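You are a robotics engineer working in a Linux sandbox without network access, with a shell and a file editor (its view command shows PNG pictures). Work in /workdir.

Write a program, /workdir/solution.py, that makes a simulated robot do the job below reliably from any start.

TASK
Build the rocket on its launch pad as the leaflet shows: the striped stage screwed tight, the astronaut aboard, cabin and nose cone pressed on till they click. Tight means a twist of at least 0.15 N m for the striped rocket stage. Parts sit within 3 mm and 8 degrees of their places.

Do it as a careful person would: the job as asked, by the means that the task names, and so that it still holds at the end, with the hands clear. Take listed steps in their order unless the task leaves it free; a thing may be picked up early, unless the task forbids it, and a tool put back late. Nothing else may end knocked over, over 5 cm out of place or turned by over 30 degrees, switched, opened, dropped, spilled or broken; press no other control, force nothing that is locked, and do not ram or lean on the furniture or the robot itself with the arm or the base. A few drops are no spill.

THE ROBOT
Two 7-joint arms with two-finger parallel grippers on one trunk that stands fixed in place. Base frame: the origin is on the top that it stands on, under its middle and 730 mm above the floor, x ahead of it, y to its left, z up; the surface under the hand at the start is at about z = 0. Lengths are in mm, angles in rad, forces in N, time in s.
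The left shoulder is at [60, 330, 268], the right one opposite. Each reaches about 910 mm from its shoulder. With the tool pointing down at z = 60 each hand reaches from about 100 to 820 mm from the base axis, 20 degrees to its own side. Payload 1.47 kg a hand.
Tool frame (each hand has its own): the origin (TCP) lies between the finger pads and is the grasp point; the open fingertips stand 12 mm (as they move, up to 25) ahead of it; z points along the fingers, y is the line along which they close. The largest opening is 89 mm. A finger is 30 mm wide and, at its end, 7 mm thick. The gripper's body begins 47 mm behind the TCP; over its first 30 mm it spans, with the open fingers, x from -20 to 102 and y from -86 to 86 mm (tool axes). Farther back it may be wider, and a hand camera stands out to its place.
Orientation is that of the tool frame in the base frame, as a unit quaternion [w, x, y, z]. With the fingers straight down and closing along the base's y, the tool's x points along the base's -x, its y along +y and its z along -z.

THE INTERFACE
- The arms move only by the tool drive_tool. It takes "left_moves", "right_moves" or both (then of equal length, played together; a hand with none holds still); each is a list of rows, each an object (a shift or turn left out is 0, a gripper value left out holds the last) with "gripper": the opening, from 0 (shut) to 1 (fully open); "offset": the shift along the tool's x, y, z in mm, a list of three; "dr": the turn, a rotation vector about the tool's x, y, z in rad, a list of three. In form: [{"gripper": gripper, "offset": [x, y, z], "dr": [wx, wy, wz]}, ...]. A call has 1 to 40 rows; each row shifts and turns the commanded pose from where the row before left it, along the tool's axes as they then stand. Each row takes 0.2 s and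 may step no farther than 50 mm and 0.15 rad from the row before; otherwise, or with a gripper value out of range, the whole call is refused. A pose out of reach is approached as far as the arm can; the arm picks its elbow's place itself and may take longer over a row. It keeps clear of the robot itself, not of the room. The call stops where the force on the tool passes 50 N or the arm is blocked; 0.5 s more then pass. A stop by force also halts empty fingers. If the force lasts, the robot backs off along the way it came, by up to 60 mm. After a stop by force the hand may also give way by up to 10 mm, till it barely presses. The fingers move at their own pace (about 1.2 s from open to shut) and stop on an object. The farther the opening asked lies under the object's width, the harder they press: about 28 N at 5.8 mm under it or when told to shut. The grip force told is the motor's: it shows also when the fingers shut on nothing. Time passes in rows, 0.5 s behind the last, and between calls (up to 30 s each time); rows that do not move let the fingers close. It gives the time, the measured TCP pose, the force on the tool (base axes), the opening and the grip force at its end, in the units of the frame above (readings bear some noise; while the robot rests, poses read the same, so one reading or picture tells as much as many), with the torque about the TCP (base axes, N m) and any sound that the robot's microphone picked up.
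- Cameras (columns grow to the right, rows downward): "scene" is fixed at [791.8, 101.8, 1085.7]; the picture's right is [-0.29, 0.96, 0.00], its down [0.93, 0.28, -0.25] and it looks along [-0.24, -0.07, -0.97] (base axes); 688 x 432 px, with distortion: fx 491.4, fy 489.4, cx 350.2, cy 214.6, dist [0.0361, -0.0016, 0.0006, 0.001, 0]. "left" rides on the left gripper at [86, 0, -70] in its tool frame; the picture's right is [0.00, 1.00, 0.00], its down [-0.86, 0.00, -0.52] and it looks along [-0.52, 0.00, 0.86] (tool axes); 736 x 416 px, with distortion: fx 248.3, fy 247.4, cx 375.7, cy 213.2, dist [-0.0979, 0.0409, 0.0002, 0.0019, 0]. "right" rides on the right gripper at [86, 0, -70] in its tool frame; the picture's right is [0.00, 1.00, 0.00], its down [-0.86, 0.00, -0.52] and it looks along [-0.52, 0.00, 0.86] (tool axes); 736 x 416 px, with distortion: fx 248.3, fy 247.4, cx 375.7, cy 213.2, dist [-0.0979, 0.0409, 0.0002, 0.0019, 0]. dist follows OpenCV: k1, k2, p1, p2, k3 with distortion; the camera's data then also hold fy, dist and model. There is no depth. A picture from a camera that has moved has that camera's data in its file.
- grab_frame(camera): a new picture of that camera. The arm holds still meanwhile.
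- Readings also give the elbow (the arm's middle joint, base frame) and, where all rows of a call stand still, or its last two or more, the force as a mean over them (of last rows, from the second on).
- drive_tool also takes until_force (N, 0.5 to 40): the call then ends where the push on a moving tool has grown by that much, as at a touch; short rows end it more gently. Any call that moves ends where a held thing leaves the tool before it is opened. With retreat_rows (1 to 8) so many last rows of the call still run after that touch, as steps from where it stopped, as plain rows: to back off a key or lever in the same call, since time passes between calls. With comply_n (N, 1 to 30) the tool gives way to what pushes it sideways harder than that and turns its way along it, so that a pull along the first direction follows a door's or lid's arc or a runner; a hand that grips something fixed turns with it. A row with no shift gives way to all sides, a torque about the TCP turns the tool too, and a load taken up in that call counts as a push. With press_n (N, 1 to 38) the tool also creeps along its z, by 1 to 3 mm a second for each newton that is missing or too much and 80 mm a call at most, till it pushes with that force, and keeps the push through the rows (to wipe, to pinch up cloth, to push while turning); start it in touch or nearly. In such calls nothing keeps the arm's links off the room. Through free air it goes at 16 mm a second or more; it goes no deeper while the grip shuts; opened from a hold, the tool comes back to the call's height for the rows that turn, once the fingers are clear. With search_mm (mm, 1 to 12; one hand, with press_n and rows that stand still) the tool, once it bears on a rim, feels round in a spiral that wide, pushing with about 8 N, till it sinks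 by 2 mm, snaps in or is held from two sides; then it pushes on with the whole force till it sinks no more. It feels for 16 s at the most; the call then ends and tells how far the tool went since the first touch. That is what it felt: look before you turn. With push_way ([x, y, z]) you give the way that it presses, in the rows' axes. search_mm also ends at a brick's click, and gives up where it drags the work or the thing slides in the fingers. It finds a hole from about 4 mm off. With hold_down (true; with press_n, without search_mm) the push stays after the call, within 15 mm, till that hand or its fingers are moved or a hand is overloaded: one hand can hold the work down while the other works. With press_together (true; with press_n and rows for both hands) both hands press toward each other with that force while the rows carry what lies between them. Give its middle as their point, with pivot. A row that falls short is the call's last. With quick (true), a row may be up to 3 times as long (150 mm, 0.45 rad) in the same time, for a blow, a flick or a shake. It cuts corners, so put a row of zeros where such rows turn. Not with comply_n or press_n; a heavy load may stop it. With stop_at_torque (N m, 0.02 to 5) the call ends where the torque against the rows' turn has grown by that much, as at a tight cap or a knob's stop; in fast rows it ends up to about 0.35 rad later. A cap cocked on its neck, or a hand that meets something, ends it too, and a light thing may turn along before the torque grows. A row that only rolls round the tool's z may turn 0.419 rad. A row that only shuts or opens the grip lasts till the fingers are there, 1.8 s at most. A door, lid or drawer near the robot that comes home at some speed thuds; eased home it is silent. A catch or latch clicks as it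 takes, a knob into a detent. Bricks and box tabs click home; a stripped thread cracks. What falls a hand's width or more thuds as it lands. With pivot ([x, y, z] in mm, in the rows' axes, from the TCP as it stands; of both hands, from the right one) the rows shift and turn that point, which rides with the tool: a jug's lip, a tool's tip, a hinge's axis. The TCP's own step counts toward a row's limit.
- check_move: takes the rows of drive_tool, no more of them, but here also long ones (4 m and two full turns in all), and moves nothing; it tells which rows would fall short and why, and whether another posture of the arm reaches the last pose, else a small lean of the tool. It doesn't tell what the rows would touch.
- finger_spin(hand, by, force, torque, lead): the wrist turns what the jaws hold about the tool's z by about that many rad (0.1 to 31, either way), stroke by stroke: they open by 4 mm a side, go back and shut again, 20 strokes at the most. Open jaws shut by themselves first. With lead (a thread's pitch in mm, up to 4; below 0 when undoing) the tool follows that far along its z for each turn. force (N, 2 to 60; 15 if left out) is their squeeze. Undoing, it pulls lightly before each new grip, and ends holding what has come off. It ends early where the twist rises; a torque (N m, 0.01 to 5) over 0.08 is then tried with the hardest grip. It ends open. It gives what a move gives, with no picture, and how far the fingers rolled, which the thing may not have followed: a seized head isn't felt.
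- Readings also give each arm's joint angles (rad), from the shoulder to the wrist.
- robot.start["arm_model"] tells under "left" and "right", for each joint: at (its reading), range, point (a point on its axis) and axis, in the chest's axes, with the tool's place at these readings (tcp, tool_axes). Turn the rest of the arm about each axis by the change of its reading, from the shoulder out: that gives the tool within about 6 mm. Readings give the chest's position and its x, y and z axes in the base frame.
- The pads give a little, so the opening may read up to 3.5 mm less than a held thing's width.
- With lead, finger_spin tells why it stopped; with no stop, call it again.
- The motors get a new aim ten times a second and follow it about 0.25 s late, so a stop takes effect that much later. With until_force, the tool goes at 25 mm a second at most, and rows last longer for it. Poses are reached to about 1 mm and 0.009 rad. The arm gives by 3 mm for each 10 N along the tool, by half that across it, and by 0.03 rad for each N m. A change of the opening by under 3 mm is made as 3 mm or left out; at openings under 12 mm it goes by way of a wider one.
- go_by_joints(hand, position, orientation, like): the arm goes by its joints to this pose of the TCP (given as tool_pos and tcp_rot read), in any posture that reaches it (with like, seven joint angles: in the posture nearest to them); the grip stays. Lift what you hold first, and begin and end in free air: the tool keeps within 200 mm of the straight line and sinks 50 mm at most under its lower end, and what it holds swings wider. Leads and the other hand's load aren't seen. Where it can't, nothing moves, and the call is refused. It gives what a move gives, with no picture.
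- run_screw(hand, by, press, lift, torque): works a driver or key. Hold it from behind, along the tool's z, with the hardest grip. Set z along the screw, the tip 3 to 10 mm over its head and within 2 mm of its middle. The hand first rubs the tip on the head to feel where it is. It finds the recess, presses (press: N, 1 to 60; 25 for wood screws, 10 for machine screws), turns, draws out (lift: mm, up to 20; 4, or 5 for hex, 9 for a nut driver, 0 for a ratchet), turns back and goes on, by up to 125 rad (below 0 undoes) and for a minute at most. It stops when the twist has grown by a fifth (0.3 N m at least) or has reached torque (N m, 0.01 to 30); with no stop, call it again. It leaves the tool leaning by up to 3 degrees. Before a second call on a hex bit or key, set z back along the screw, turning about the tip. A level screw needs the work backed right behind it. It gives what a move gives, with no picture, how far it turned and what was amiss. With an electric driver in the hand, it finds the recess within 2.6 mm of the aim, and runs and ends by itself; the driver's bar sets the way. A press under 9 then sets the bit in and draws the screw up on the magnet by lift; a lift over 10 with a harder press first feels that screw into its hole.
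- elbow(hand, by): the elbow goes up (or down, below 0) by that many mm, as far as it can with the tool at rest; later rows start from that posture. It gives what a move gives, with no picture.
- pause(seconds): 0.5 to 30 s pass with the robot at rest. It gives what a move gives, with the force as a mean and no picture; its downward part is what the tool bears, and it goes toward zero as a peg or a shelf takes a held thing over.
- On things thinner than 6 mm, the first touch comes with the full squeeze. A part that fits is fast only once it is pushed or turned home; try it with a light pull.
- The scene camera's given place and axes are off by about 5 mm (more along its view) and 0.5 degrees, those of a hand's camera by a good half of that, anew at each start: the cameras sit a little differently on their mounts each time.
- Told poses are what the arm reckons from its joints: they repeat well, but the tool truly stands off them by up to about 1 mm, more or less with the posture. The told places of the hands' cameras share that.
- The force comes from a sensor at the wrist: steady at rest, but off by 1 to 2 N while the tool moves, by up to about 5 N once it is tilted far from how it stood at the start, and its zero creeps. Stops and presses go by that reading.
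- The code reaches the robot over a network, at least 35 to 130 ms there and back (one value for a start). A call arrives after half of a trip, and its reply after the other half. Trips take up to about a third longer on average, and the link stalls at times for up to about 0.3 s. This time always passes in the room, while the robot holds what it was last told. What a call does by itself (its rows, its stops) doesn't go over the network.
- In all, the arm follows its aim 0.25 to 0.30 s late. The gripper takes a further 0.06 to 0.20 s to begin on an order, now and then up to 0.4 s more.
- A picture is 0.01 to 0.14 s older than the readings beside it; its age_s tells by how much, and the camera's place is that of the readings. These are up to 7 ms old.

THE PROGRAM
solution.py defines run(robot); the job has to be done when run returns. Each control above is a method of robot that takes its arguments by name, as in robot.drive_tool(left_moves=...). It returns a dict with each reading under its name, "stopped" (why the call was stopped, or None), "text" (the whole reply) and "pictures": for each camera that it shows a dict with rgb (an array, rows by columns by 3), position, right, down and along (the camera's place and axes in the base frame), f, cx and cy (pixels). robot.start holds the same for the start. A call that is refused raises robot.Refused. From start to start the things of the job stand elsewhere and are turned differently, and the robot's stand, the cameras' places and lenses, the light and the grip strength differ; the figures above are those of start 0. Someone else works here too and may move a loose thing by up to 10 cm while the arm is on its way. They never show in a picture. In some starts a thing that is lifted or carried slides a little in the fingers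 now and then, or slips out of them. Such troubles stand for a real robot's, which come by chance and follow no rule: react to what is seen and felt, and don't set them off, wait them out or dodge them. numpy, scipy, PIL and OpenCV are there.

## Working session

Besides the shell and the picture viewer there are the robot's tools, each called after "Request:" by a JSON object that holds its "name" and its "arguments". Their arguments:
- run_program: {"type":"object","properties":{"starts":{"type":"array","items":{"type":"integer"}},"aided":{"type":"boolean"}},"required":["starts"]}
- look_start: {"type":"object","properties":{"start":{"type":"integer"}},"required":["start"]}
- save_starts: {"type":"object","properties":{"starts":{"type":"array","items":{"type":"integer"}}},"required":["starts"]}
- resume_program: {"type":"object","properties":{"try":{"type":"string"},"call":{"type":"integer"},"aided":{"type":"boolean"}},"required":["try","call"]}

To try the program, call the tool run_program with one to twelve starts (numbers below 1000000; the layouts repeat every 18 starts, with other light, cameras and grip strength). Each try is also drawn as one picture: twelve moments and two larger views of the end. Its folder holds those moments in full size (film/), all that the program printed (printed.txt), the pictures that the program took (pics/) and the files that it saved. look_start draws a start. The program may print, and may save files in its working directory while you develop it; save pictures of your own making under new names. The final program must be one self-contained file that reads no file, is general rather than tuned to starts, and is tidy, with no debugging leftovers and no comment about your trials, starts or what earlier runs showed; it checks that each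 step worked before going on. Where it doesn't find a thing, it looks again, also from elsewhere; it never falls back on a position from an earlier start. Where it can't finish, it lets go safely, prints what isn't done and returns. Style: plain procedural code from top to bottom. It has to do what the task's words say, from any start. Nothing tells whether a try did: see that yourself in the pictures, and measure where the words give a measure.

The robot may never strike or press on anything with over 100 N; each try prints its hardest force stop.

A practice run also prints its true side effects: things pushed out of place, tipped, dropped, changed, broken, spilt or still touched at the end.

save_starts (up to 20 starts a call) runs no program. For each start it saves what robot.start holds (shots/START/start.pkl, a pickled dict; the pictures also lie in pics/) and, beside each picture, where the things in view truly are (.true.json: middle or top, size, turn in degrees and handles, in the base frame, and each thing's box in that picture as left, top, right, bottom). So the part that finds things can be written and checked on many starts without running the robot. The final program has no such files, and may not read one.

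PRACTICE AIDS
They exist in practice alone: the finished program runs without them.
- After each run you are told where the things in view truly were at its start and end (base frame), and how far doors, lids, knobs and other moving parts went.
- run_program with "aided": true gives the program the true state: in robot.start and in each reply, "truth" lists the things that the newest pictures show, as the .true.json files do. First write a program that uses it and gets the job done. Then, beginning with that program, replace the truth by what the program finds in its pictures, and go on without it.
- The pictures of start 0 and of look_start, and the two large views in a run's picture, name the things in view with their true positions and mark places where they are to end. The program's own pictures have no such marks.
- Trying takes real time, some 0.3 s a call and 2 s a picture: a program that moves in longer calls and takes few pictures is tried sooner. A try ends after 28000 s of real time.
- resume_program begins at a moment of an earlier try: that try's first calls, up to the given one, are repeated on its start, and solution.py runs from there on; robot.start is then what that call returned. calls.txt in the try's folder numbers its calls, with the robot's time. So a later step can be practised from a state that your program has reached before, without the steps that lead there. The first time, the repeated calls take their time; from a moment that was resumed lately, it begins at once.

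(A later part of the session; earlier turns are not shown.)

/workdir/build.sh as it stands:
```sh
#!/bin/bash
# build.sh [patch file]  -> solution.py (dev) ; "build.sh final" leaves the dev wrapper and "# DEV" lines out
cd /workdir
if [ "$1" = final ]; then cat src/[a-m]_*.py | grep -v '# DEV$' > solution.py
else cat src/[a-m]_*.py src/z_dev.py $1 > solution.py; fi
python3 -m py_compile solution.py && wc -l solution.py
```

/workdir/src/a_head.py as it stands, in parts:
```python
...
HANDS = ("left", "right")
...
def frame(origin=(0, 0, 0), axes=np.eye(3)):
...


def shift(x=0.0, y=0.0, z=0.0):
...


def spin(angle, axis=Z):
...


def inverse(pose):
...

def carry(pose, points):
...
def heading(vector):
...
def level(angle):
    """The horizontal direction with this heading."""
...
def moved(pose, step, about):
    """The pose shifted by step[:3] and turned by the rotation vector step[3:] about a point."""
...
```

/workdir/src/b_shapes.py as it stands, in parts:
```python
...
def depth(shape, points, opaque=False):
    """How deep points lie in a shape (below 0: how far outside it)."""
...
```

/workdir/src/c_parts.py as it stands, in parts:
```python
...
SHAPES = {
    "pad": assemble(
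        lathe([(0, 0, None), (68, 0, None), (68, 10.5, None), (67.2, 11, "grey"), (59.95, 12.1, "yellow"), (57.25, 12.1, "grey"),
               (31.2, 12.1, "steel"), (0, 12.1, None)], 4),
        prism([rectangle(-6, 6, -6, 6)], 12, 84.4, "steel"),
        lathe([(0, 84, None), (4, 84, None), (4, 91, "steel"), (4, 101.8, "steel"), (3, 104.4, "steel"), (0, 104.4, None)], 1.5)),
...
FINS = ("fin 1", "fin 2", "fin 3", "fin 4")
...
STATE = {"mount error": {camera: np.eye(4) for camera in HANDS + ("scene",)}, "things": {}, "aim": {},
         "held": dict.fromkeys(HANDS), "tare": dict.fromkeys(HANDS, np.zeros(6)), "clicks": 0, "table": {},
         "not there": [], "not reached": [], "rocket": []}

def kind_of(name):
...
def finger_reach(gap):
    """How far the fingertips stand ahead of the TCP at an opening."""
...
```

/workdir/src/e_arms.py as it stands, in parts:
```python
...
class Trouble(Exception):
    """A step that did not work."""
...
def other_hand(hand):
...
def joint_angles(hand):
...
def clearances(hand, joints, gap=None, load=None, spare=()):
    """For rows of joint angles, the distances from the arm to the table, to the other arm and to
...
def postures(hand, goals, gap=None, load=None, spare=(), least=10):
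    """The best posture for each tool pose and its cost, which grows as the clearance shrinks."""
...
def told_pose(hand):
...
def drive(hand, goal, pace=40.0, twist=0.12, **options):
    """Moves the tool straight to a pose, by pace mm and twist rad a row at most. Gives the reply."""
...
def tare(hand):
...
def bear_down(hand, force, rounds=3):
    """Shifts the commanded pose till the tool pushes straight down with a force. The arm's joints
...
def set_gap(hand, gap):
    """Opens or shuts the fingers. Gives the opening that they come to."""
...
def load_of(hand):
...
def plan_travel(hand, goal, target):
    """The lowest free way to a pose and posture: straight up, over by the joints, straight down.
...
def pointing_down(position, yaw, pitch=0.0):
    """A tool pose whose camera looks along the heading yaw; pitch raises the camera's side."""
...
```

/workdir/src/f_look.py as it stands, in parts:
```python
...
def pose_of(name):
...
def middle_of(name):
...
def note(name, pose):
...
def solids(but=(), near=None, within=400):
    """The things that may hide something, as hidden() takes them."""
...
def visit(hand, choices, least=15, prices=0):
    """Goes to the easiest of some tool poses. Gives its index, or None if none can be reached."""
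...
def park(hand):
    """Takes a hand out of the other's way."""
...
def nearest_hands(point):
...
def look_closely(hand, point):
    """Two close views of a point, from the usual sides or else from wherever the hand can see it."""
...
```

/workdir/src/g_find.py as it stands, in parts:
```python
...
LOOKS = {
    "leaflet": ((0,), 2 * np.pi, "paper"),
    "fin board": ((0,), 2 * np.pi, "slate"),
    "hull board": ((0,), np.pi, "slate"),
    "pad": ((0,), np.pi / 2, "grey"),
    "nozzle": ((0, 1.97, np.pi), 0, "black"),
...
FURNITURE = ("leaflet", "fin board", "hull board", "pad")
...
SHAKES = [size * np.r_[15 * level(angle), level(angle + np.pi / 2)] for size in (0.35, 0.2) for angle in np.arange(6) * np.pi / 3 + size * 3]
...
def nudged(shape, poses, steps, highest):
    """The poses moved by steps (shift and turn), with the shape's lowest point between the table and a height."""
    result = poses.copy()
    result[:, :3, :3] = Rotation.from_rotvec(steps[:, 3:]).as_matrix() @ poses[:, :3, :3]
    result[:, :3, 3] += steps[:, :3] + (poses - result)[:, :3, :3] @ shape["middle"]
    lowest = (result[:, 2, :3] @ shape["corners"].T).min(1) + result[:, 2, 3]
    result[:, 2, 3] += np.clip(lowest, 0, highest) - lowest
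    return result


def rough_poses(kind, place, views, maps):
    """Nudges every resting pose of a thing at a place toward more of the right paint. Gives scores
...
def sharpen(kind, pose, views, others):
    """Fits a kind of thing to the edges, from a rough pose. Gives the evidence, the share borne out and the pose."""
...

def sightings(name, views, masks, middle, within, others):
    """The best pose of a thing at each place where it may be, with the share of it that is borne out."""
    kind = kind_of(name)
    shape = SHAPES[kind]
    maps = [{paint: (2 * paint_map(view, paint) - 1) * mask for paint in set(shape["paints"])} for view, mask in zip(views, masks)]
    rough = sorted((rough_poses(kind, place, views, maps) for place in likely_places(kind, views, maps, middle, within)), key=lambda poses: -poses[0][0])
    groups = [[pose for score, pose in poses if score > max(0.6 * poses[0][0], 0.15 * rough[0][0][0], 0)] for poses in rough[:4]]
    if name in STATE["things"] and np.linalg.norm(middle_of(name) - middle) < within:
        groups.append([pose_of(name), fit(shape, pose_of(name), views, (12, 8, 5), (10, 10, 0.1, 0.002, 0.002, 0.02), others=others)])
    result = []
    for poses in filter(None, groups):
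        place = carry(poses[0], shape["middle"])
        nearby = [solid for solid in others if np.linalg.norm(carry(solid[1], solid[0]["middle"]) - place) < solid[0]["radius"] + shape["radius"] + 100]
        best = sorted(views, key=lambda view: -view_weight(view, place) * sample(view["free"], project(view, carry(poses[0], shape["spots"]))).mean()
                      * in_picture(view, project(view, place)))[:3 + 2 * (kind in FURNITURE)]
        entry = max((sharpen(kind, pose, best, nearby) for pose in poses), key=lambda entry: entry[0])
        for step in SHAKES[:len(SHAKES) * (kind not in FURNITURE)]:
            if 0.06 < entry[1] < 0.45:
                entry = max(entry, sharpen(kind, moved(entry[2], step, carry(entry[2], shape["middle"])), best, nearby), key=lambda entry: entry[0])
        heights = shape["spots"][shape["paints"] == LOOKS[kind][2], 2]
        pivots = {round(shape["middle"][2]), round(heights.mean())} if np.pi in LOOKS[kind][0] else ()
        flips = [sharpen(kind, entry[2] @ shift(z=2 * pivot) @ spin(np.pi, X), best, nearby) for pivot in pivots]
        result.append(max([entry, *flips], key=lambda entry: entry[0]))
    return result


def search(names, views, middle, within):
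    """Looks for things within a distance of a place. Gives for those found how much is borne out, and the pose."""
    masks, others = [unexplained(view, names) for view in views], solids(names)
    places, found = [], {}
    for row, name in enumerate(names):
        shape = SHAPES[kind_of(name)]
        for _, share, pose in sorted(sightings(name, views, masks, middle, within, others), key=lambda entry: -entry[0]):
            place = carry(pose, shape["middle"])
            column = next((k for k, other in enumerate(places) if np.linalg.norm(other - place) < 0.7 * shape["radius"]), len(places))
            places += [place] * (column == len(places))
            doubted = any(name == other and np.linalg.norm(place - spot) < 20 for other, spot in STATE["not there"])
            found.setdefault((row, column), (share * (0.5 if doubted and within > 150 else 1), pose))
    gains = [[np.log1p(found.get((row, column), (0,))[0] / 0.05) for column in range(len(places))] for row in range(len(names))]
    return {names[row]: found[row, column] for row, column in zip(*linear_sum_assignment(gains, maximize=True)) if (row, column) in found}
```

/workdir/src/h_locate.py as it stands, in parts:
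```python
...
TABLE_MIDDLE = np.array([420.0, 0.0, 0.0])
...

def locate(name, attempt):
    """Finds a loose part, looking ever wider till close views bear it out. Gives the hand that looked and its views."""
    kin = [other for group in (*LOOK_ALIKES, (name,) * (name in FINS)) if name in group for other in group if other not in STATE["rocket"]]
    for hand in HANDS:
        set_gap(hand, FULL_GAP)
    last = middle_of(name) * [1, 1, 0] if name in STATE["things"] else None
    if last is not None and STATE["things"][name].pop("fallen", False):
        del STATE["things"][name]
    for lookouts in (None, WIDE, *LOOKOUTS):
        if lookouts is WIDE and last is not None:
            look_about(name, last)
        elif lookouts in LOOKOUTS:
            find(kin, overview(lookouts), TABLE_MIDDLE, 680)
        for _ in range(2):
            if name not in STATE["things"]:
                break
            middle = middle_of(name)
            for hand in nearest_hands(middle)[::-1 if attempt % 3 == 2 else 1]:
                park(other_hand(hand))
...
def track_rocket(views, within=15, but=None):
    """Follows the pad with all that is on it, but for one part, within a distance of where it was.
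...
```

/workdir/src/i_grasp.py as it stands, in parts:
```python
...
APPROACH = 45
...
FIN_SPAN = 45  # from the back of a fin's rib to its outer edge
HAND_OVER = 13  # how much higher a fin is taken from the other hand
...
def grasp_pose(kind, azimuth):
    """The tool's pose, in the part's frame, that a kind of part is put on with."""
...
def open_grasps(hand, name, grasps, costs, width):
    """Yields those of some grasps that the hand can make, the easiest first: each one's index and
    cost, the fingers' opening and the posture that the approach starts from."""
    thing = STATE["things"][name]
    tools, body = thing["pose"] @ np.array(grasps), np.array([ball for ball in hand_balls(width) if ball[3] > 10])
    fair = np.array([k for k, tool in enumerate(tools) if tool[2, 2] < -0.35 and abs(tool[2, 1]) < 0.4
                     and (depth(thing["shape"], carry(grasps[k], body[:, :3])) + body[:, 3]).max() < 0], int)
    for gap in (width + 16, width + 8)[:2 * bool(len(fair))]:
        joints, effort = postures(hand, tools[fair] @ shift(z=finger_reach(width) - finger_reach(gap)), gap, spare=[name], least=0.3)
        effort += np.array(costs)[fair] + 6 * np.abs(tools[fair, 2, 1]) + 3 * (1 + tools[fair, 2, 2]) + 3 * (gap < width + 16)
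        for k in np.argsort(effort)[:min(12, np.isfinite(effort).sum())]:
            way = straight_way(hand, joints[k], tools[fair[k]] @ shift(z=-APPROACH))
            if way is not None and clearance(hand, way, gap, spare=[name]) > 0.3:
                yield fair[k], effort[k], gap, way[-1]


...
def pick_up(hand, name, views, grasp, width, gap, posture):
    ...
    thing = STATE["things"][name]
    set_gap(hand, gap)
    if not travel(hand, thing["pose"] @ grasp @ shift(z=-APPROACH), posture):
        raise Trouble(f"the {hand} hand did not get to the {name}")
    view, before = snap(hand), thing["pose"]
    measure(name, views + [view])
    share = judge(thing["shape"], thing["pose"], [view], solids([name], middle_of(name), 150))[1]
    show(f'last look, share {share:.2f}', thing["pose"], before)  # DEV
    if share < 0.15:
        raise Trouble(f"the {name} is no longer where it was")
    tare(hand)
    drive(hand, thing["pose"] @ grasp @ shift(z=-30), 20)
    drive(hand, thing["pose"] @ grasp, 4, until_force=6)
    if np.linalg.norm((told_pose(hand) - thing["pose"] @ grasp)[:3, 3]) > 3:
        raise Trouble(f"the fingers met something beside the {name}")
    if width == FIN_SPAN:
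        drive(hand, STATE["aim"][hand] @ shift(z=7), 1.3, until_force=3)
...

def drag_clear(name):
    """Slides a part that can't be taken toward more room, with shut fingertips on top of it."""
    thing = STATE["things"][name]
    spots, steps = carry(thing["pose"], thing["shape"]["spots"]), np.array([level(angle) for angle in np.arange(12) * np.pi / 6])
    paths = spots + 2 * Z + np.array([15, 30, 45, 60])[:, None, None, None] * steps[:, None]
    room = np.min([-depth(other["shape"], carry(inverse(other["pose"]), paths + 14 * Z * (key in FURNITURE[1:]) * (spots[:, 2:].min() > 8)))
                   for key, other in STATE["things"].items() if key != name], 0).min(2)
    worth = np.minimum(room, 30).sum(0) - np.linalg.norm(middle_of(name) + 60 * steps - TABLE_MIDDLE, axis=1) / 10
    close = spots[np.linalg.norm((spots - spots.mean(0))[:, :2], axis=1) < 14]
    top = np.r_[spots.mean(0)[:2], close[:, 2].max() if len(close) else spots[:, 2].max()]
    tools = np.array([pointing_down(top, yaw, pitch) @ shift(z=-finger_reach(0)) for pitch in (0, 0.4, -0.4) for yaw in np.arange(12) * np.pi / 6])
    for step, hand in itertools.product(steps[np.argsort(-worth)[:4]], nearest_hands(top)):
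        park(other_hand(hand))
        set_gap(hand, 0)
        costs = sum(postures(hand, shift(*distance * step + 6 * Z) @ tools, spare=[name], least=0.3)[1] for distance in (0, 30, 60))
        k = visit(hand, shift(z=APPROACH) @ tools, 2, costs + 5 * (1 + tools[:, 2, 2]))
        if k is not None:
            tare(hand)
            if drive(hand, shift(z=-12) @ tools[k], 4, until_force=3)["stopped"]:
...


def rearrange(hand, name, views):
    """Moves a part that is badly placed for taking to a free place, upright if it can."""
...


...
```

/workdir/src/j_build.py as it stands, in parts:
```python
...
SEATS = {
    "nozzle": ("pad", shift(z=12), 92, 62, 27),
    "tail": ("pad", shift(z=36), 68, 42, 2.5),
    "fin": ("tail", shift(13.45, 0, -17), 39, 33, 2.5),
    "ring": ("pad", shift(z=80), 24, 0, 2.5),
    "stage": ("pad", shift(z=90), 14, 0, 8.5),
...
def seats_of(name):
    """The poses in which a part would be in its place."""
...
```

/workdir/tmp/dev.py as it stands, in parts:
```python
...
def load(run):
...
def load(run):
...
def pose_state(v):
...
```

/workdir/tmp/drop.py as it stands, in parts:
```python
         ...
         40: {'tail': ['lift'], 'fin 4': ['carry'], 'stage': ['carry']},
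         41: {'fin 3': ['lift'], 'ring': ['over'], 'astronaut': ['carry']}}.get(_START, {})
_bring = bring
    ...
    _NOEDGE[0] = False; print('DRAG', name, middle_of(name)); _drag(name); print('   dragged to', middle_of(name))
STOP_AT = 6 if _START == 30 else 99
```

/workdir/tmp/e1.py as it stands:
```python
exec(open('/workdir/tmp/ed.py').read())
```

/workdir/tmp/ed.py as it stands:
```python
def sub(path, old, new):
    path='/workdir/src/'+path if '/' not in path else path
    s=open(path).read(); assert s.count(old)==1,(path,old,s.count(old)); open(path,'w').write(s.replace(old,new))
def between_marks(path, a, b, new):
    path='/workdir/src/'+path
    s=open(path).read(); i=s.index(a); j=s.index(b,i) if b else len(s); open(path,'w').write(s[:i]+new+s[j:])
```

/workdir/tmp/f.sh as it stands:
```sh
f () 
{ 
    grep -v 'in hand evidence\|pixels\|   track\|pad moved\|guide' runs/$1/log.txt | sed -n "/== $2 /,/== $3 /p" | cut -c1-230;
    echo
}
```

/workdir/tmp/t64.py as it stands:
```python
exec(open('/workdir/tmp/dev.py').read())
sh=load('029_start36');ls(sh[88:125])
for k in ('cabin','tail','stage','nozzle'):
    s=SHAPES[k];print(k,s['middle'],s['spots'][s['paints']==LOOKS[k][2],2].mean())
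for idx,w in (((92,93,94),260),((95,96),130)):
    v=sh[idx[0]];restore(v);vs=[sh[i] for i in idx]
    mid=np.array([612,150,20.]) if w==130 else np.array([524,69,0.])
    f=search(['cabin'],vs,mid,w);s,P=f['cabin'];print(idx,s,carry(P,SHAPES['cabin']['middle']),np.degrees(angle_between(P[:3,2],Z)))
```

```bash
cd /workdir && cat > tmp/e2.py <<'EOF'
exec(open('/workdir/tmp/ed.py').read())
between_marks('g_find.py','''        entry = max((sharpen(kind, pose, best, nearby) for pose in poses)''','''    return result


def search''','''        result.append(settle(kind, poses, best, nearby))
''')
sub('g_find.py','''def sightings(''','''def shake(kind, entry, views, others):
    """A fit, or a better one nearby if it is in doubt."""
    for step in SHAKES[:len(SHAKES) * (kind not in FURNITURE)]:
        if 0.06 < entry[1] < 0.45:
            pose = moved(entry[2], step, carry(entry[2], SHAPES[kind]["middle"]))
            entry = max(entry, sharpen(kind, pose, views, others), key=evidence_of)
    return entry


def settle(kind, poses, views, others):
    """The best fit from some rough poses, the right way up."""
    shape, (leans, _, paint) = SHAPES[kind], LOOKS[kind]
    entry = shake(kind, max((sharpen(kind, pose, views, others) for pose in poses), key=evidence_of), views, others)
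    if np.pi in leans:
        pivots = shape["middle"][2], shape["spots"][shape["paints"] == paint, 2].mean()
        flipped = max((sharpen(kind, entry[2] @ shift(z=2 * pivot) @ spin(np.pi, X), views, others) for pivot in pivots), key=evidence_of)
        if flipped[0] > entry[0]:
            entry = shake(kind, flipped, views, others)
    return entry


def sightings(''')
sub('g_find.py','''def shake(kind''','''def evidence_of(entry):
    return entry[0]


def shake(kind''')
sub('g_find.py','''sorted(sightings(name, views, masks, middle, within, others), key=lambda entry: -entry[0])''','''sorted(sightings(name, views, masks, middle, within, others), key=evidence_of, reverse=True)''')
EOF
python3 tmp/e2.py; python3 tmp/t64.py | tail -2; source tmp/f.sh; f 029_start41 7 8 | head -40; f 029_start40 6 7 | grep -v 'search\|seat check' | head -70
```

```text
(92, 93, 94) 0.5524776521163751 [612.48 152.99  19.67] 173.0211149139346
(95, 96) 0.34558882600723795 [607.85 149.74  22.65] 153.8846658809022
== 7 put_on ring time 376.0 call 233 real 520 shots 62
   search cabin 2 130 none
   search ring 2 130 0.70 at [ 494.7 -382.5   18. ] tilt 0 | truth off [-0.3  0.5  1. ] tilt 0 dyaw -0.0
   seat check [ 180.08 -295.32  -68.13] deg [ 0.05 -0.07  9.55]
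   planned right 3.515108633330163
   last look, share 0.64 [-0.05  0.12  0.11] deg [ 0. -0.  0.]
   gripped ring 50.7 26.5
   truth in hand ring [ 0.7 -0.1  1.7] dtilt -0.1
   in hand [-0.38 -0.02  0.08] deg [-0.01  0.08 -0.04]
   truth in hand ring [ 0.8 -0.1  1.7] dtilt 0.0
   in hand [-0.12  0.02  0.11] deg [ 0.    0.08 -0.  ]
DROP ring over [474.08 -33.58 128.85]
put_on ring: the ring slipped out of the right hand
   search cabin 3 100 0.42 at [391.7 143.1  20.7] tilt 0 | truth off [-0.3  0.1  0.7] tilt 0 dyaw 0.0
   search nose 3 100 0.65 at [494.4  76.4  20.4] tilt 114 | truth off [-0.6 -0.6  0.4] tilt 115 dyaw -0.0
   search ring 3 260 none
   search cabin 7 680 0.40 at [391.4 143.9  18.7] tilt 2 | truth off [-0.6  0.9 -1.3] tilt 0 dyaw 0.0
   search ring 7 680 none
   search cabin 9 680 0.41 at [390.7 143.8  19.3] tilt 3 | truth off [-1.3  0.8 -0.7] tilt 0 dyaw 0.0
   search ring 9 680 none
put_on ring: the ring is not to be found
   search cabin 7 680 0.40 at [391.3 143.8  18.7] tilt 2 | truth off [-0.7  0.8 -1.3] tilt 0 dyaw -0.0
   search ring 7 680 none
   search cabin 9 680 0.40 at [391.1 143.4  19.2] tilt 3 | truth off [-0.9  0.4 -0.8] tilt 0 dyaw 0.0
   search ring 9 680 none
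put_on ring: the ring is not to be found
   search cabin 7 680 0.40 at [391.1 143.9  18.2] tilt 3 | truth off [-0.9  0.9 -1.8] tilt 0 dyaw -0.0
   search ring 7 680 none
   search cabin 9 680 0.40 at [391.  143.4  19.2] tilt 3 | truth off [-1.   0.4 -0.8] tilt 0 dyaw -0.0
   search ring 9 680 none
put_on ring: the ring is not to be found
   search cabin 7 680 0.41 at [391.1 144.   18.2] tilt 3 | truth off [-0.9  1.  -1.8] tilt 0 dyaw 0.0
   search ring 7 680 none
   search cabin 9 680 0.40 at [391.1 143.7  19.5] tilt 4 | truth off [-0.9  0.7 -0.5] tilt 0 dyaw -0.0
   search ring 9 680 none
put_on ring: the ring is not to be found
Not done: put_on ring, put_on stage, screw_tight stage, put_on cabin, press_home cabin, put_on astronaut, put_on nose, press_home nose
real 926 cpu 153 pictures 134 sim 704.1

== 6 put_on fin 4 time 370.9 call 229 real 522 shots 64
   planned left 3.613941500580602
   last look, share 0.54 [-0.01  0.29  0.2 ] deg [ 0.36  0.05 -0.26]
   gripped fin 4 4.0 25.1
   truth in hand fin 4 [-0.2  0.   1.6] dtilt 0.9
   in hand [-0.    0.    0.01] deg [-0.11  0.    0.04]
DROP fin 4 carry [429.67  59.1  139.29]
put_on fin 4: the fin 4 slipped out of the left hand
   planned left inf
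   planned right inf
DRAG fin 4 [448.42  50.28   5.28]
   dragged to [491.72  75.28   5.28]
   planned left inf
   planned right inf
DRAG fin 4 [490.69  76.62   5.34]
   . 458.8 drive_tool left {'until_force': 15} [485.7, 72.1, 30.9] F [0.2, 0.2, 0.0] gap 0.0 stopped in row 3 (left hand): the force on the tool passed its limit at 50 N (the readings are from after the stop); the commanded pose i
   dragged to [447.39  51.62   5.34]
   planned left inf
   planned right inf
DRAG fin 4 [487.7   75.5    5.04]
   dragged to [444.4   50.5    5.04]
   planned left inf
   planned right inf
DRAG fin 4 [450.73  51.4    5.32]
   dragged to [494.03  76.4    5.32]
   planned left inf
   planned right inf
DRAG fin 4 [494.36  77.2    5.59]
   dragged to [451.05  52.2    5.59]
put_on fin 4: the fin 4 did not come to stand
   planned right inf
   planned left inf
DRAG fin 4 [452.08  53.4    4.72]
   dragged to [495.38  78.4    4.72]
   planned right inf
   planned left inf
DRAG fin 4 [501.01  81.86   5.29]
   dragged to [457.7   56.86   5.29]
   planned right inf
   planned left inf
DRAG fin 4 [465.29  58.93   5.03]
   dragged to [415.29  58.93   5.03]
   planned right inf
   planned left inf
DRAG fin 4 [420.08  57.44   4.59]
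   dragged to [470.08  57.44   4.59]
   planned right 7.806990907933063
   last look, share 0.59 [-0.24 -0.59 -0.03] deg [-0.01  0.45 -0.  ]
   floor 0.15836596346447251 [-0.2   0.1   0.5  -0.01 -0.01  0.  ]
   gripped fin 4 45.1 26.7
   truth in hand fin 4 [-0.1 -0.1  2.2] dtilt -0.1
   in hand [ 0.11 -0.1   0.2 ] deg [-0.04  0.01 -0.09]
put_on fin 4: the right hand can't hold out the fin 4
no free place for the fin 4
   planned left 8.56826929028846
   last look, share 0.59 [-0.33  0.18  0.2 ] deg [-0.   0.2 -0. ]
   floor 0.4583659634644732 [-0.1   0.1   0.4   0.01  0.01  0.  ]
   gripped fin 4 45.1 27.4
   truth in hand fin 4 [0.5 0.9 3.6] dtilt 0.1
   in hand [ 0.06 -0.04  0.12] deg [-0.03  0.01 -0.07]
   last look, share 0.57 [ 0.15 -0.09 -0.13] deg [ 0.04 -0.16  0.23]
   gripped fin 4 4.0 25.6
   truth in hand fin 4 [ 0.1 -0.7  1.1] dtilt -0.5
   in hand [-0.03 -0.11 -0.01] deg [-0.05  0.01 -0.04]
   truth in hand fin 4 [0.2 0.2 1.2] dtilt 1.0
   in hand [-0.03 -0.03 -0.02] deg [-0.02  0.01 -0.01]
   left -0.6 [-0.02  0.3 ] [-0.6   0.2   2.2   0.03 -0.02  0.01]
   over seat [0.53 0.53] [0.31 0.31]
== 7 put_on ring time 776.7 call 468 real 978 shots 105
```

```bash
cd /workdir && cat > tmp/t65.py <<'EOF'
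exec(open('/workdir/tmp/dev.py').read())
sh=load('029_start40')
idx=[i for i,v in enumerate(sh) if v['tag']=='look_in_hand:fin 4'];print(idx,[sh[i]['camera'] for i in idx])
v=sh[idx[1]];pose_state(v);name='fin 4';giver='right'
print(STATE['aim'][giver].round(2),joint_angles(giver),STATE['aim']['left'][:3,3])
taker, side, grasp = other_hand(giver), (1 if giver == "left" else -1), inverse(STATE["things"][name]["in hand"])
grasps = [shift(z=HAND_OVER) @ grasp_pose("fin", azimuth) for azimuth in (0, np.pi)]
poses = np.array([shift(x, side * y, 190) @ spin(-side * angle - heading(grasp[:3, 2])) for x in (440, 520) for y in (-120, 0, 120) for angle in (0.8, 1.2, 1.6)])
T,c=postures(giver,poses@grasp,load=load_of(giver),least=15);print(c)
print(np.min([postures(taker, poses @ other)[1] for other in grasps], 0))
for k in np.argsort(c)[:6]: print(k,T[k],plan_travel(giver,(poses@grasp)[k],T[k]) is not None)
print(clearances(giver,joint_angles(giver)[None],load=load_of(giver)), list(STATE['things']))
EOF
python3 tmp/t65.py
```

```text
[67, 94, 98, 102, 103] ['left', 'right', 'left', 'right', 'right']
[[ -0.98   0.2    0.   466.5 ]
 [  0.2    0.98   0.    57.5 ]
 [  0.     0.    -1.    57.3 ]
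 [  0.     0.     0.     1.  ]] [ 0.72  0.52  0.04  1.85 -0.03  0.77 -2.16] [400.7 429.9 320.1]
[   inf   1.29   1.55    inf   2.12   1.15    inf   1.9    0.81 132.28   0.67   0.51    inf   1.03   0.77   1.45   0.92   0.85]
[inf inf inf inf inf inf inf inf inf inf inf inf inf inf inf inf inf inf]
11 [0.43 0.46 0.   2.05 1.9  1.34 0.59] True
10 [0.61 0.3  0.   2.27 2.47 1.11 0.34] True
14 [0.16 0.37 0.   2.19 1.68 1.5  0.58] True
8 [ 0.51  0.24 -0.7   2.47  1.46  1.8   0.47] True
17 [ 0.5   0.47 -0.7   2.19  1.58  1.92  0.56] True
16 [ 0.64  0.16 -0.7   2.55  1.9   1.52  0.47] True
[[ 34.13 149.82  83.36  23.77  29.83 120.    18.    23.88  41.73  24.27  47.97 120.    20.96 120.   120.   120.    13.77]] ['stand', 'leaflet', 'fin board', 'hull board', 'pad', 'fin 1', 'fin 2', 'fin 3', 'nozzle', 'stage', 'cabin', 'ring', 'nose', 'astronaut', 'tail', 'fin 4']
```

```bash
cd /workdir && grep -h -B2 "no longer where" runs/02[2-9]*/log.txt runs/03*/log.txt | cut -c1-170; grep -h "last look" runs/02[4-9]*/log.txt | awk '{print $4}' | sort -n | uniq -c | head -20
```

```text
   mounting cost right 0.248674234516362
   last look, share 0.00 [-0.    0.    0.01] deg [-0.  0.  0.]
put_on tail: the tail is no longer where it was
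--
   mounting cost right 3.1508804413651736
   last look, share 0.00 [-0.01 -0.   -0.01] deg [0.  0.  0.1]
put_on ring: the ring is no longer where it was
--
   mounting cost left 1.2701200633387233
   last look, share 0.09 [ 0.09 -0.04  0.03] deg [-0.02 -0.26 -0.  ]
put_on cabin: the cabin is no longer where it was
--
   mounting cost left 1.5514466310320545
   last look, share 0.06 [-0.01  0.   -0.02] deg [ 0.   0.1 -0. ]
put_on cabin: the cabin is no longer where it was
--
   mounting cost right 0.41761928871340687
   last look, share 0.02 [ 0.   -0.03  0.  ] deg [ 0.   -0.    0.05]
put_on tail: the tail is no longer where it was
--
   planned left 10.287132044940888
   last look, share 0.11 [0.03 0.01 0.02] deg [-0.08  0.04 -0.  ]
put_on cabin: the cabin is no longer where it was
--
   planned right 0.5631551928667514
   last look, share 0.04 [-0.03 -0.   -0.02] deg [-0. -0. -0.]
put_on tail: the tail is no longer where it was
      1 0.00
      1 0.02
      1 0.04
      1 0.06
      1 0.09
      1 0.11
      1 0.17
      1 0.19
      2 0.20
      4 0.21
      1 0.22
      1 0.23
      1 0.25
      1 0.26
      1 0.28
      1 0.31
      1 0.33
      1 0.34
      2 0.36
      1 0.38
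```

```bash
cd /workdir && cat > tmp/e2.py <<'EOF'
exec(open('/workdir/tmp/ed.py').read())
sub('c_parts.py','''"not there": [], "not reached": [], "rocket": []}''','''"not there": [], "not reached": [], "grasps tried": [], "rocket": []}''')
sub('i_grasp.py','''    for gap in (width + 16, width + 8)[:2 * bool(len(fair))]:''','''    for tried in STATE["grasps tried"]:
        unlike = np.linalg.norm((tools - tried)[:, :3, 3], axis=1) / 15 + np.linalg.norm((tools - tried)[:, :3, :3], axis=(1, 2))
        costs = costs + 10 * np.exp(-unlike ** 2)
    for gap in (width + 16, width + 8)[:2 * bool(len(fair))]:''')
sub('i_grasp.py','''    cost, the fingers' opening and the posture that the approach starts from."""''','''    cost, the fingers' opening and the posture that the approach starts from. One that failed costs more."""''')
sub('i_grasp.py','''    thing = STATE["things"][name]
    set_gap(hand, gap)
    if not travel''','''    thing = STATE["things"][name]
    STATE["grasps tried"].append(thing["pose"] @ grasp)
    set_gap(hand, gap)
    if not travel''')
sub('i_grasp.py','if share < 0.15:','if share < 0.11:')
sub('i_grasp.py','postures(taker, poses @ other)[1] for other','postures(taker, poses @ other, least=-np.inf)[1] for other')
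between_marks('i_grasp.py','def drag_clear(name):','def rearrange','''def plan_slides(name):
    """The shifts by which a part can slide freely, those that end with the most room for a hand first."""
    thing, middle = STATE["things"][name], middle_of(name)
    spots = carry(thing["pose"], thing["shape"]["spots"][:150]) + 2 * Z
    slides = np.array([[distance * level(angle) for distance in range(15, 136, 15)] for angle in np.arange(16) * np.pi / 8])
    room, head_room = 25, 120
    for key, other in STATE["things"].items():
        if key != name:
            back, raised = inverse(other["pose"]), 14 * Z * (key in FURNITURE[1:3] and spots[:, 2].min() > 10)
            room = np.minimum(room, -depth(other["shape"], carry(back, spots + raised + slides[:, :, None])).max(2))
            head_room = np.minimum(head_room, -depth(other["shape"], carry(back, middle * [1, 1, 0] + 130 * Z + slides)))
    worth = room + head_room - (np.linalg.norm(slides, axis=2) + np.linalg.norm(middle + slides - TABLE_MIDDLE, axis=2)) / 12
    for place in thing.setdefault("slid from", []) + [middle]:
        worth -= 60 * np.exp(-((middle + slides - place) ** 2).sum(2) / 35 ** 2)
    worth -= 30 * np.cumsum(room < 1.5, axis=1)
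    return [slides[way, worth[way].argmax()] for way in np.argsort(-worth.max(1))]


def drag_clear(name):
    """Slides a part that can't be taken toward more room, with shut fingertips on top of it."""
    thing = STATE["things"][name]
    spots = carry(thing["pose"], thing["shape"]["spots"])
    close = spots[np.linalg.norm((spots - spots.mean(0))[:, :2], axis=1) < 14]
    top = np.r_[spots.mean(0)[:2], close[:, 2].max() if len(close) else spots[:, 2].max()]
    tools = np.array([pointing_down(top, yaw, pitch) @ shift(z=-finger_reach(0)) for pitch in (0, 0.4, -0.4) for yaw in np.arange(12) * np.pi / 6])
    for slide, hand in itertools.product(plan_slides(name)[:5], nearest_hands(top)):
        park(other_hand(hand))
        set_gap(hand, 0)
        costs = sum(postures(hand, shift(*share * slide + 6 * Z) @ tools, spare=[name], least=0.3)[1] for share in np.linspace(0, 1, 5))
        k = visit(hand, shift(z=APPROACH) @ tools, 2, costs / 2 + 5 * (1 + tools[:, 2, 2]))
        if k is not None:
            thing["slid from"].append(middle_of(name))
            tare(hand)
            if drive(hand, shift(z=-12) @ tools[k], 4, until_force=3)["stopped"]:
                bear_down(hand, 5, 2)
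                drive(hand, shift(*slide) @ STATE["aim"][hand], 2.5, until_force=10)
            note(name, shift(*(told_pose(hand) - tools[k])[:2, 3]) @ thing["pose"])
            drive(hand, shift(z=APPROACH) @ STATE["aim"][hand], 12)
            return
    raise Trouble(f"no way to get at the {name}")


''')
sub('h_locate.py','''def locate(name, attempt):''','''def look_on_rocket(name):
    """Looks whether a part that fell has come down on its guide."""
    kind, hand, seats = kind_of(name), nearest_hands(middle_of("pad"))[0], seats_of(name)[:4 if name in FINS else 1]
    park(other_hand(hand))
    views = look_closely(hand, pose_of("pad")[:3, 3] + (seats[0][2, 3] + 20) * Z)
    if views and track_rocket(views):
        poses = [shift(z=height) @ seat for seat in seats_of(name)[:len(seats)] for height in range(0, SEATS[kind][2], 8)]
        _, share, pose = settle(kind, poses, views, solids())
        print('   on rocket', share, pose[:3, 3])  # DEV
        if share > 0.25:
            note(name, pose)


def locate(name, attempt):''')
sub('h_locate.py','''        del STATE["things"][name]
    for lookouts in''','''        del STATE["things"][name]
        if np.linalg.norm(last - pose_of("pad")[:3, 3]) < 70:
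            look_on_rocket(name)
    for lookouts in''')
EOF
python3 tmp/e2.py; cat > tmp/t66.py <<'EOF'
exec(open('/workdir/tmp/dev.py').read())
sh=load(sys.argv[1]);name=sys.argv[2]
for i,v in enumerate(sh[:-1]):
    if v['tag']=='locate:'+name and sh[i+1]['tag']==v['tag']:
        pose_state(sh[i+2])
        if name not in STATE['things'] or pose_of(name)[2,2]>.4: continue
        P=pose_of(name).copy();t0=time.time();sl=plan_slides(name);out=[]
        for s in sl[:3]:
            note(name,shift(*s)@P)
            for h in HANDS: 
                STATE['now'][h+'_joint angles']=np.array([0.2,-0.3,0,1.9,0,1.3,0]) if 0 else STATE['now'][h+'_joint angles']
            cs=[]
            for h in HANDS:
                up=np.sign(pose_of(name)[2, 1]) * Y
                across = frame((FIN_SPAN / 2, 0, 25), np.array([-Z, np.cross(up, Z), -up]).T)@shift(z=2.5-finger_reach(FIN_SPAN))
                j,c=postures(h,[pose_of(name)@across],FIN_SPAN+8,spare=[name],least=-1e9)
                cl=clearances(h,j,FIN_SPAN+8,spare=[name])[0];cs.append(round(cl[2:].min()) if np.isfinite(c[0]) else None)
            out.append((s[:2].round().tolist(),cs))
        note(name,P);print(i,middle_of(name).round(),out,round(time.time()-t0,1))
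EOF
python3 tmp/t66.py 029_start40 'fin 4';python3 tmp/t66.py 029_start38 'fin 1'
```

```text
71 [492.  75.   5.] [([120.0, 0.0], [5, -31]), ([-135.0, 0.0], [13, 13]), ([55.0, -23.0], [-6, -6])] 0.5
72 [492.  75.   5.] [([120.0, 0.0], [5, -31]), ([-135.0, 0.0], [13, 13]), ([55.0, -23.0], [-6, -6])] 0.5
73 [447.  52.   5.] [([-97.0, 40.0], [3, 3]), ([42.0, 17.0], [5, 5]), ([-120.0, 0.0], [-9, -9])] 0.3
74 [447.  52.   5.] [([-97.0, 40.0], [3, 3]), ([42.0, 17.0], [5, 5]), ([-120.0, 0.0], [-9, -9])] 0.3
75 [488.  75.   5.] [([-135.0, 0.0], [7, 7]), ([135.0, 0.0], [3, -29]), ([55.0, -23.0], [-8, -8])] 0.7
76 [488.  75.   5.] [([-135.0, 0.0], [7, 7]), ([135.0, 0.0], [3, -29]), ([55.0, -23.0], [-8, -8])] 0.6
77 [444.  50.   5.] [([-97.0, 40.0], [3, 3]), ([55.0, 23.0], [2, 2]), ([32.0, 32.0], [-8, -8])] 0.4
78 [444.  50.   5.] [([-97.0, 40.0], [3, 3]), ([55.0, 23.0], [2, 2]), ([32.0, 32.0], [-8, -8])] 0.4
79 [494.  76.   5.] [([120.0, 0.0], [4, -32]), ([125.0, -52.0], [25, -23]), ([-135.0, 0.0], [13, 13])] 0.7
80 [494.  76.   5.] [([120.0, 0.0], [4, -32]), ([125.0, -52.0], [25, -23]), ([-135.0, 0.0], [13, 13])] 0.7
81 [451.  52.   6.] [([55.0, 23.0], [0, 0]), ([45.0, 0.0], [9, 9]), ([-55.0, 23.0], [-5, -5])] 0.5
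82 [451.  52.   6.] [([55.0, 23.0], [0, 0]), ([45.0, 0.0], [9, 9]), ([-55.0, 23.0], [-5, -5])] 0.5
83 [495.  78.   5.] [([125.0, -52.0], [24, -24]), ([120.0, 0.0], [2, -33]), ([-17.0, -42.0], [-8, -8])] 0.7
84 [495.  78.   5.] [([125.0, -52.0], [24, -24]), ([120.0, 0.0], [2, -33]), ([-17.0, -42.0], [-8, -8])] 0.8
85 [458.  57.   5.] [([-120.0, 0.0], [1, 1]), ([135.0, 0.0], [0, -21]), ([55.0, 23.0], [-5, -5])] 0.5
86 [458.  57.   5.] [([-120.0, 0.0], [1, 1]), ([135.0, 0.0], [0, -21]), ([55.0, 23.0], [-5, -5])] 0.5
87 [415.  59.   5.] [([-69.0, 29.0], [7, 7]), ([-75.0, 0.0], [5, 5]), ([75.0, 0.0], [9, 9])] 0.5
88 [415.  59.   5.] [([-69.0, 29.0], [7, 7]), ([-75.0, 0.0], [5, 5]), ([75.0, 0.0], [9, 9])] 0.5
89 [470.  57.   5.] [([135.0, 0.0], [8, -25]), ([-135.0, 0.0], [0, 0]), ([55.0, 23.0], [-5, -5])] 0.6
90 [470.  57.   5.] [([135.0, 0.0], [8, -25]), ([-135.0, 0.0], [0, 0]), ([55.0, 23.0], [-5, -5])] 0.6
91 [472.  57.   5.] [([-135.0, 0.0], [2, 2]), ([55.0, 23.0], [-4, -4]), ([135.0, 0.0], [10, -25])] 0.6
95 [472.  56.   5.] [([-135.0, 0.0], [1, 1]), ([55.0, 23.0], [-4, -4]), ([135.0, 0.0], [10, -25])] 0.6
46 [400. 142.   4.] [([42.0, 17.0], [-1, -1]), ([-42.0, 17.0], [-14, -14]), ([45.0, 0.0], [-9, -9])] 0.2
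47 [400. 142.   4.] [([42.0, 17.0], [-1, -1]), ([-42.0, 17.0], [-14, -14]), ([45.0, 0.0], [-9, -9])] 0.1
48 [434. 166.   4.] [([135.0, 0.0], [-4, -8]), ([-42.0, -17.0], [-10, -10]), ([-42.0, -42.0], [-20, -20])] 0.4
49 [434. 166.   4.] [([135.0, 0.0], [-4, -8]), ([-42.0, -17.0], [-10, -10]), ([-42.0, -42.0], [-20, -20])] 0.4
50 [388. 139.   4.] [([42.0, 17.0], [0, 0]), ([30.0, 0.0], [-10, -10]), ([21.0, 21.0], [-4, -4])] 0.1
51 [388. 139.   4.] [([42.0, 17.0], [0, 0]), ([30.0, 0.0], [-10, -10]), ([21.0, 21.0], [-4, -4])] 0.2
52 [423. 160.   4.] [([135.0, 0.0], [1, -2]), ([-120.0, 0.0], [3, 3]), ([-32.0, -32.0], [-20, -20])] 0.5
53 [423. 160.   4.] [([135.0, 0.0], [1, -2]), ([-120.0, 0.0], [3, 3]), ([-32.0, -32.0], [-20, -20])] 0.5
54 [383. 137.   4.] [([42.0, 17.0], [-3, -3]), ([-46.0, -111.0], [17, 17]), ([21.0, 21.0], [-4, -4])] 0.2
55 [383. 137.   4.] [([42.0, 17.0], [-3, -3]), ([-46.0, -111.0], [17, 17]), ([21.0, 21.0], [-4, -4])] 0.2
56 [421. 159.   4.] [([135.0, 0.0], [3, -1]), ([-120.0, 0.0], [4, 4]), ([-32.0, -32.0], [-18, -18])] 0.5
57 [421. 159.   4.] [([135.0, 0.0], [3, -1]), ([-120.0, 0.0], [4, 4]), ([-32.0, -32.0], [-18, -18])] 0.5
58 [385. 139.   5.] [([42.0, 17.0], [-1, -1]), ([-46.0, -111.0], [16, 16]), ([30.0, 0.0], [-14, -14])] 0.2
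59 [385. 139.   5.] [([42.0, 17.0], [-1, -1]), ([-46.0, -111.0], [16, 16]), ([30.0, 0.0], [-14, -14])] 0.2
60 [421. 157.   4.] [([135.0, 0.0], [7, 0]), ([-120.0, 0.0], [5, 5]), ([-32.0, -32.0], [-14, -14])] 0.5
61 [421. 157.   4.] [([135.0, 0.0], [7, 0]), ([-120.0, 0.0], [5, 5]), ([-32.0, -32.0], [-14, -14])] 0.5
62 [383. 135.   4.] [([42.0, 17.0], [-6, -6]), ([-46.0, -111.0], [17, 17]), ([21.0, 21.0], [-10, -10])] 0.2
63 [383. 135.   4.] [([42.0, 17.0], [-6, -6]), ([-46.0, -111.0], [17, 17]), ([21.0, 21.0], [-10, -10])] 0.2
64 [418. 153.   4.] [([135.0, 0.0], [10, 3]), ([-45.0, 0.0], [-14, -14]), ([-28.0, -11.0], [-13, -13])] 0.4
65 [418. 153.   4.] [([135.0, 0.0], [10, 3]), ([-45.0, 0.0], [-14, -14]), ([-28.0, -11.0], [-13, -13])] 0.4
66 [475. 158.   4.] [([125.0, -52.0], [0, 7]), ([135.0, 0.0], [5, None]), ([-60.0, 0.0], [-11, -11])] 0.7
67 [475. 158.   4.] [([125.0, -52.0], [0, 7]), ([135.0, 0.0], [5, None]), ([-60.0, 0.0], [-11, -11])] 0.7
68 [532. 158.   4.] [([69.0, -29.0], [3, 25]), ([74.0, -74.0], [-4, 28]), ([135.0, 0.0], [-5, None])] 1.0
69 [532. 158.   4.] [([69.0, -29.0], [3, 25]), ([74.0, -74.0], [-4, 28]), ([135.0, 0.0], [-5, None])] 1.0
70 [538. 159.   4.] [([69.0, -29.0], [2, 21]), ([74.0, -74.0], [-6, 33]), ([120.0, 0.0], [-4, None])] 1.0
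```

```bash
cd /workdir && python3 - <<'EOF'
exec(open('/workdir/tmp/ed.py').read())
sub('i_grasp.py','key in FURNITURE[1:3] and spots','key in FURNITURE[1:] and spots')
s=open('tmp/drop.py').read()
s=s.replace("""         41: {'fin 3'""","""         43: {'tail': ['over'], 'fin 2': ['pad'], 'stage': ['over']},
         46: {'fin 1': ['carry'], 'cabin': ['over'], 'astronaut': ['over'], 'nose': ['over']},
         41: {'fin 3'""").replace("STOP_AT = 6 if _START == 30 else 99","STOP_AT = {38: 4, 40: 7}.get(_START, 99)")
open('tmp/drop.py','w').write(s)
EOF
bash build.sh tmp/drop.py
```

```text
2165 solution.py
```

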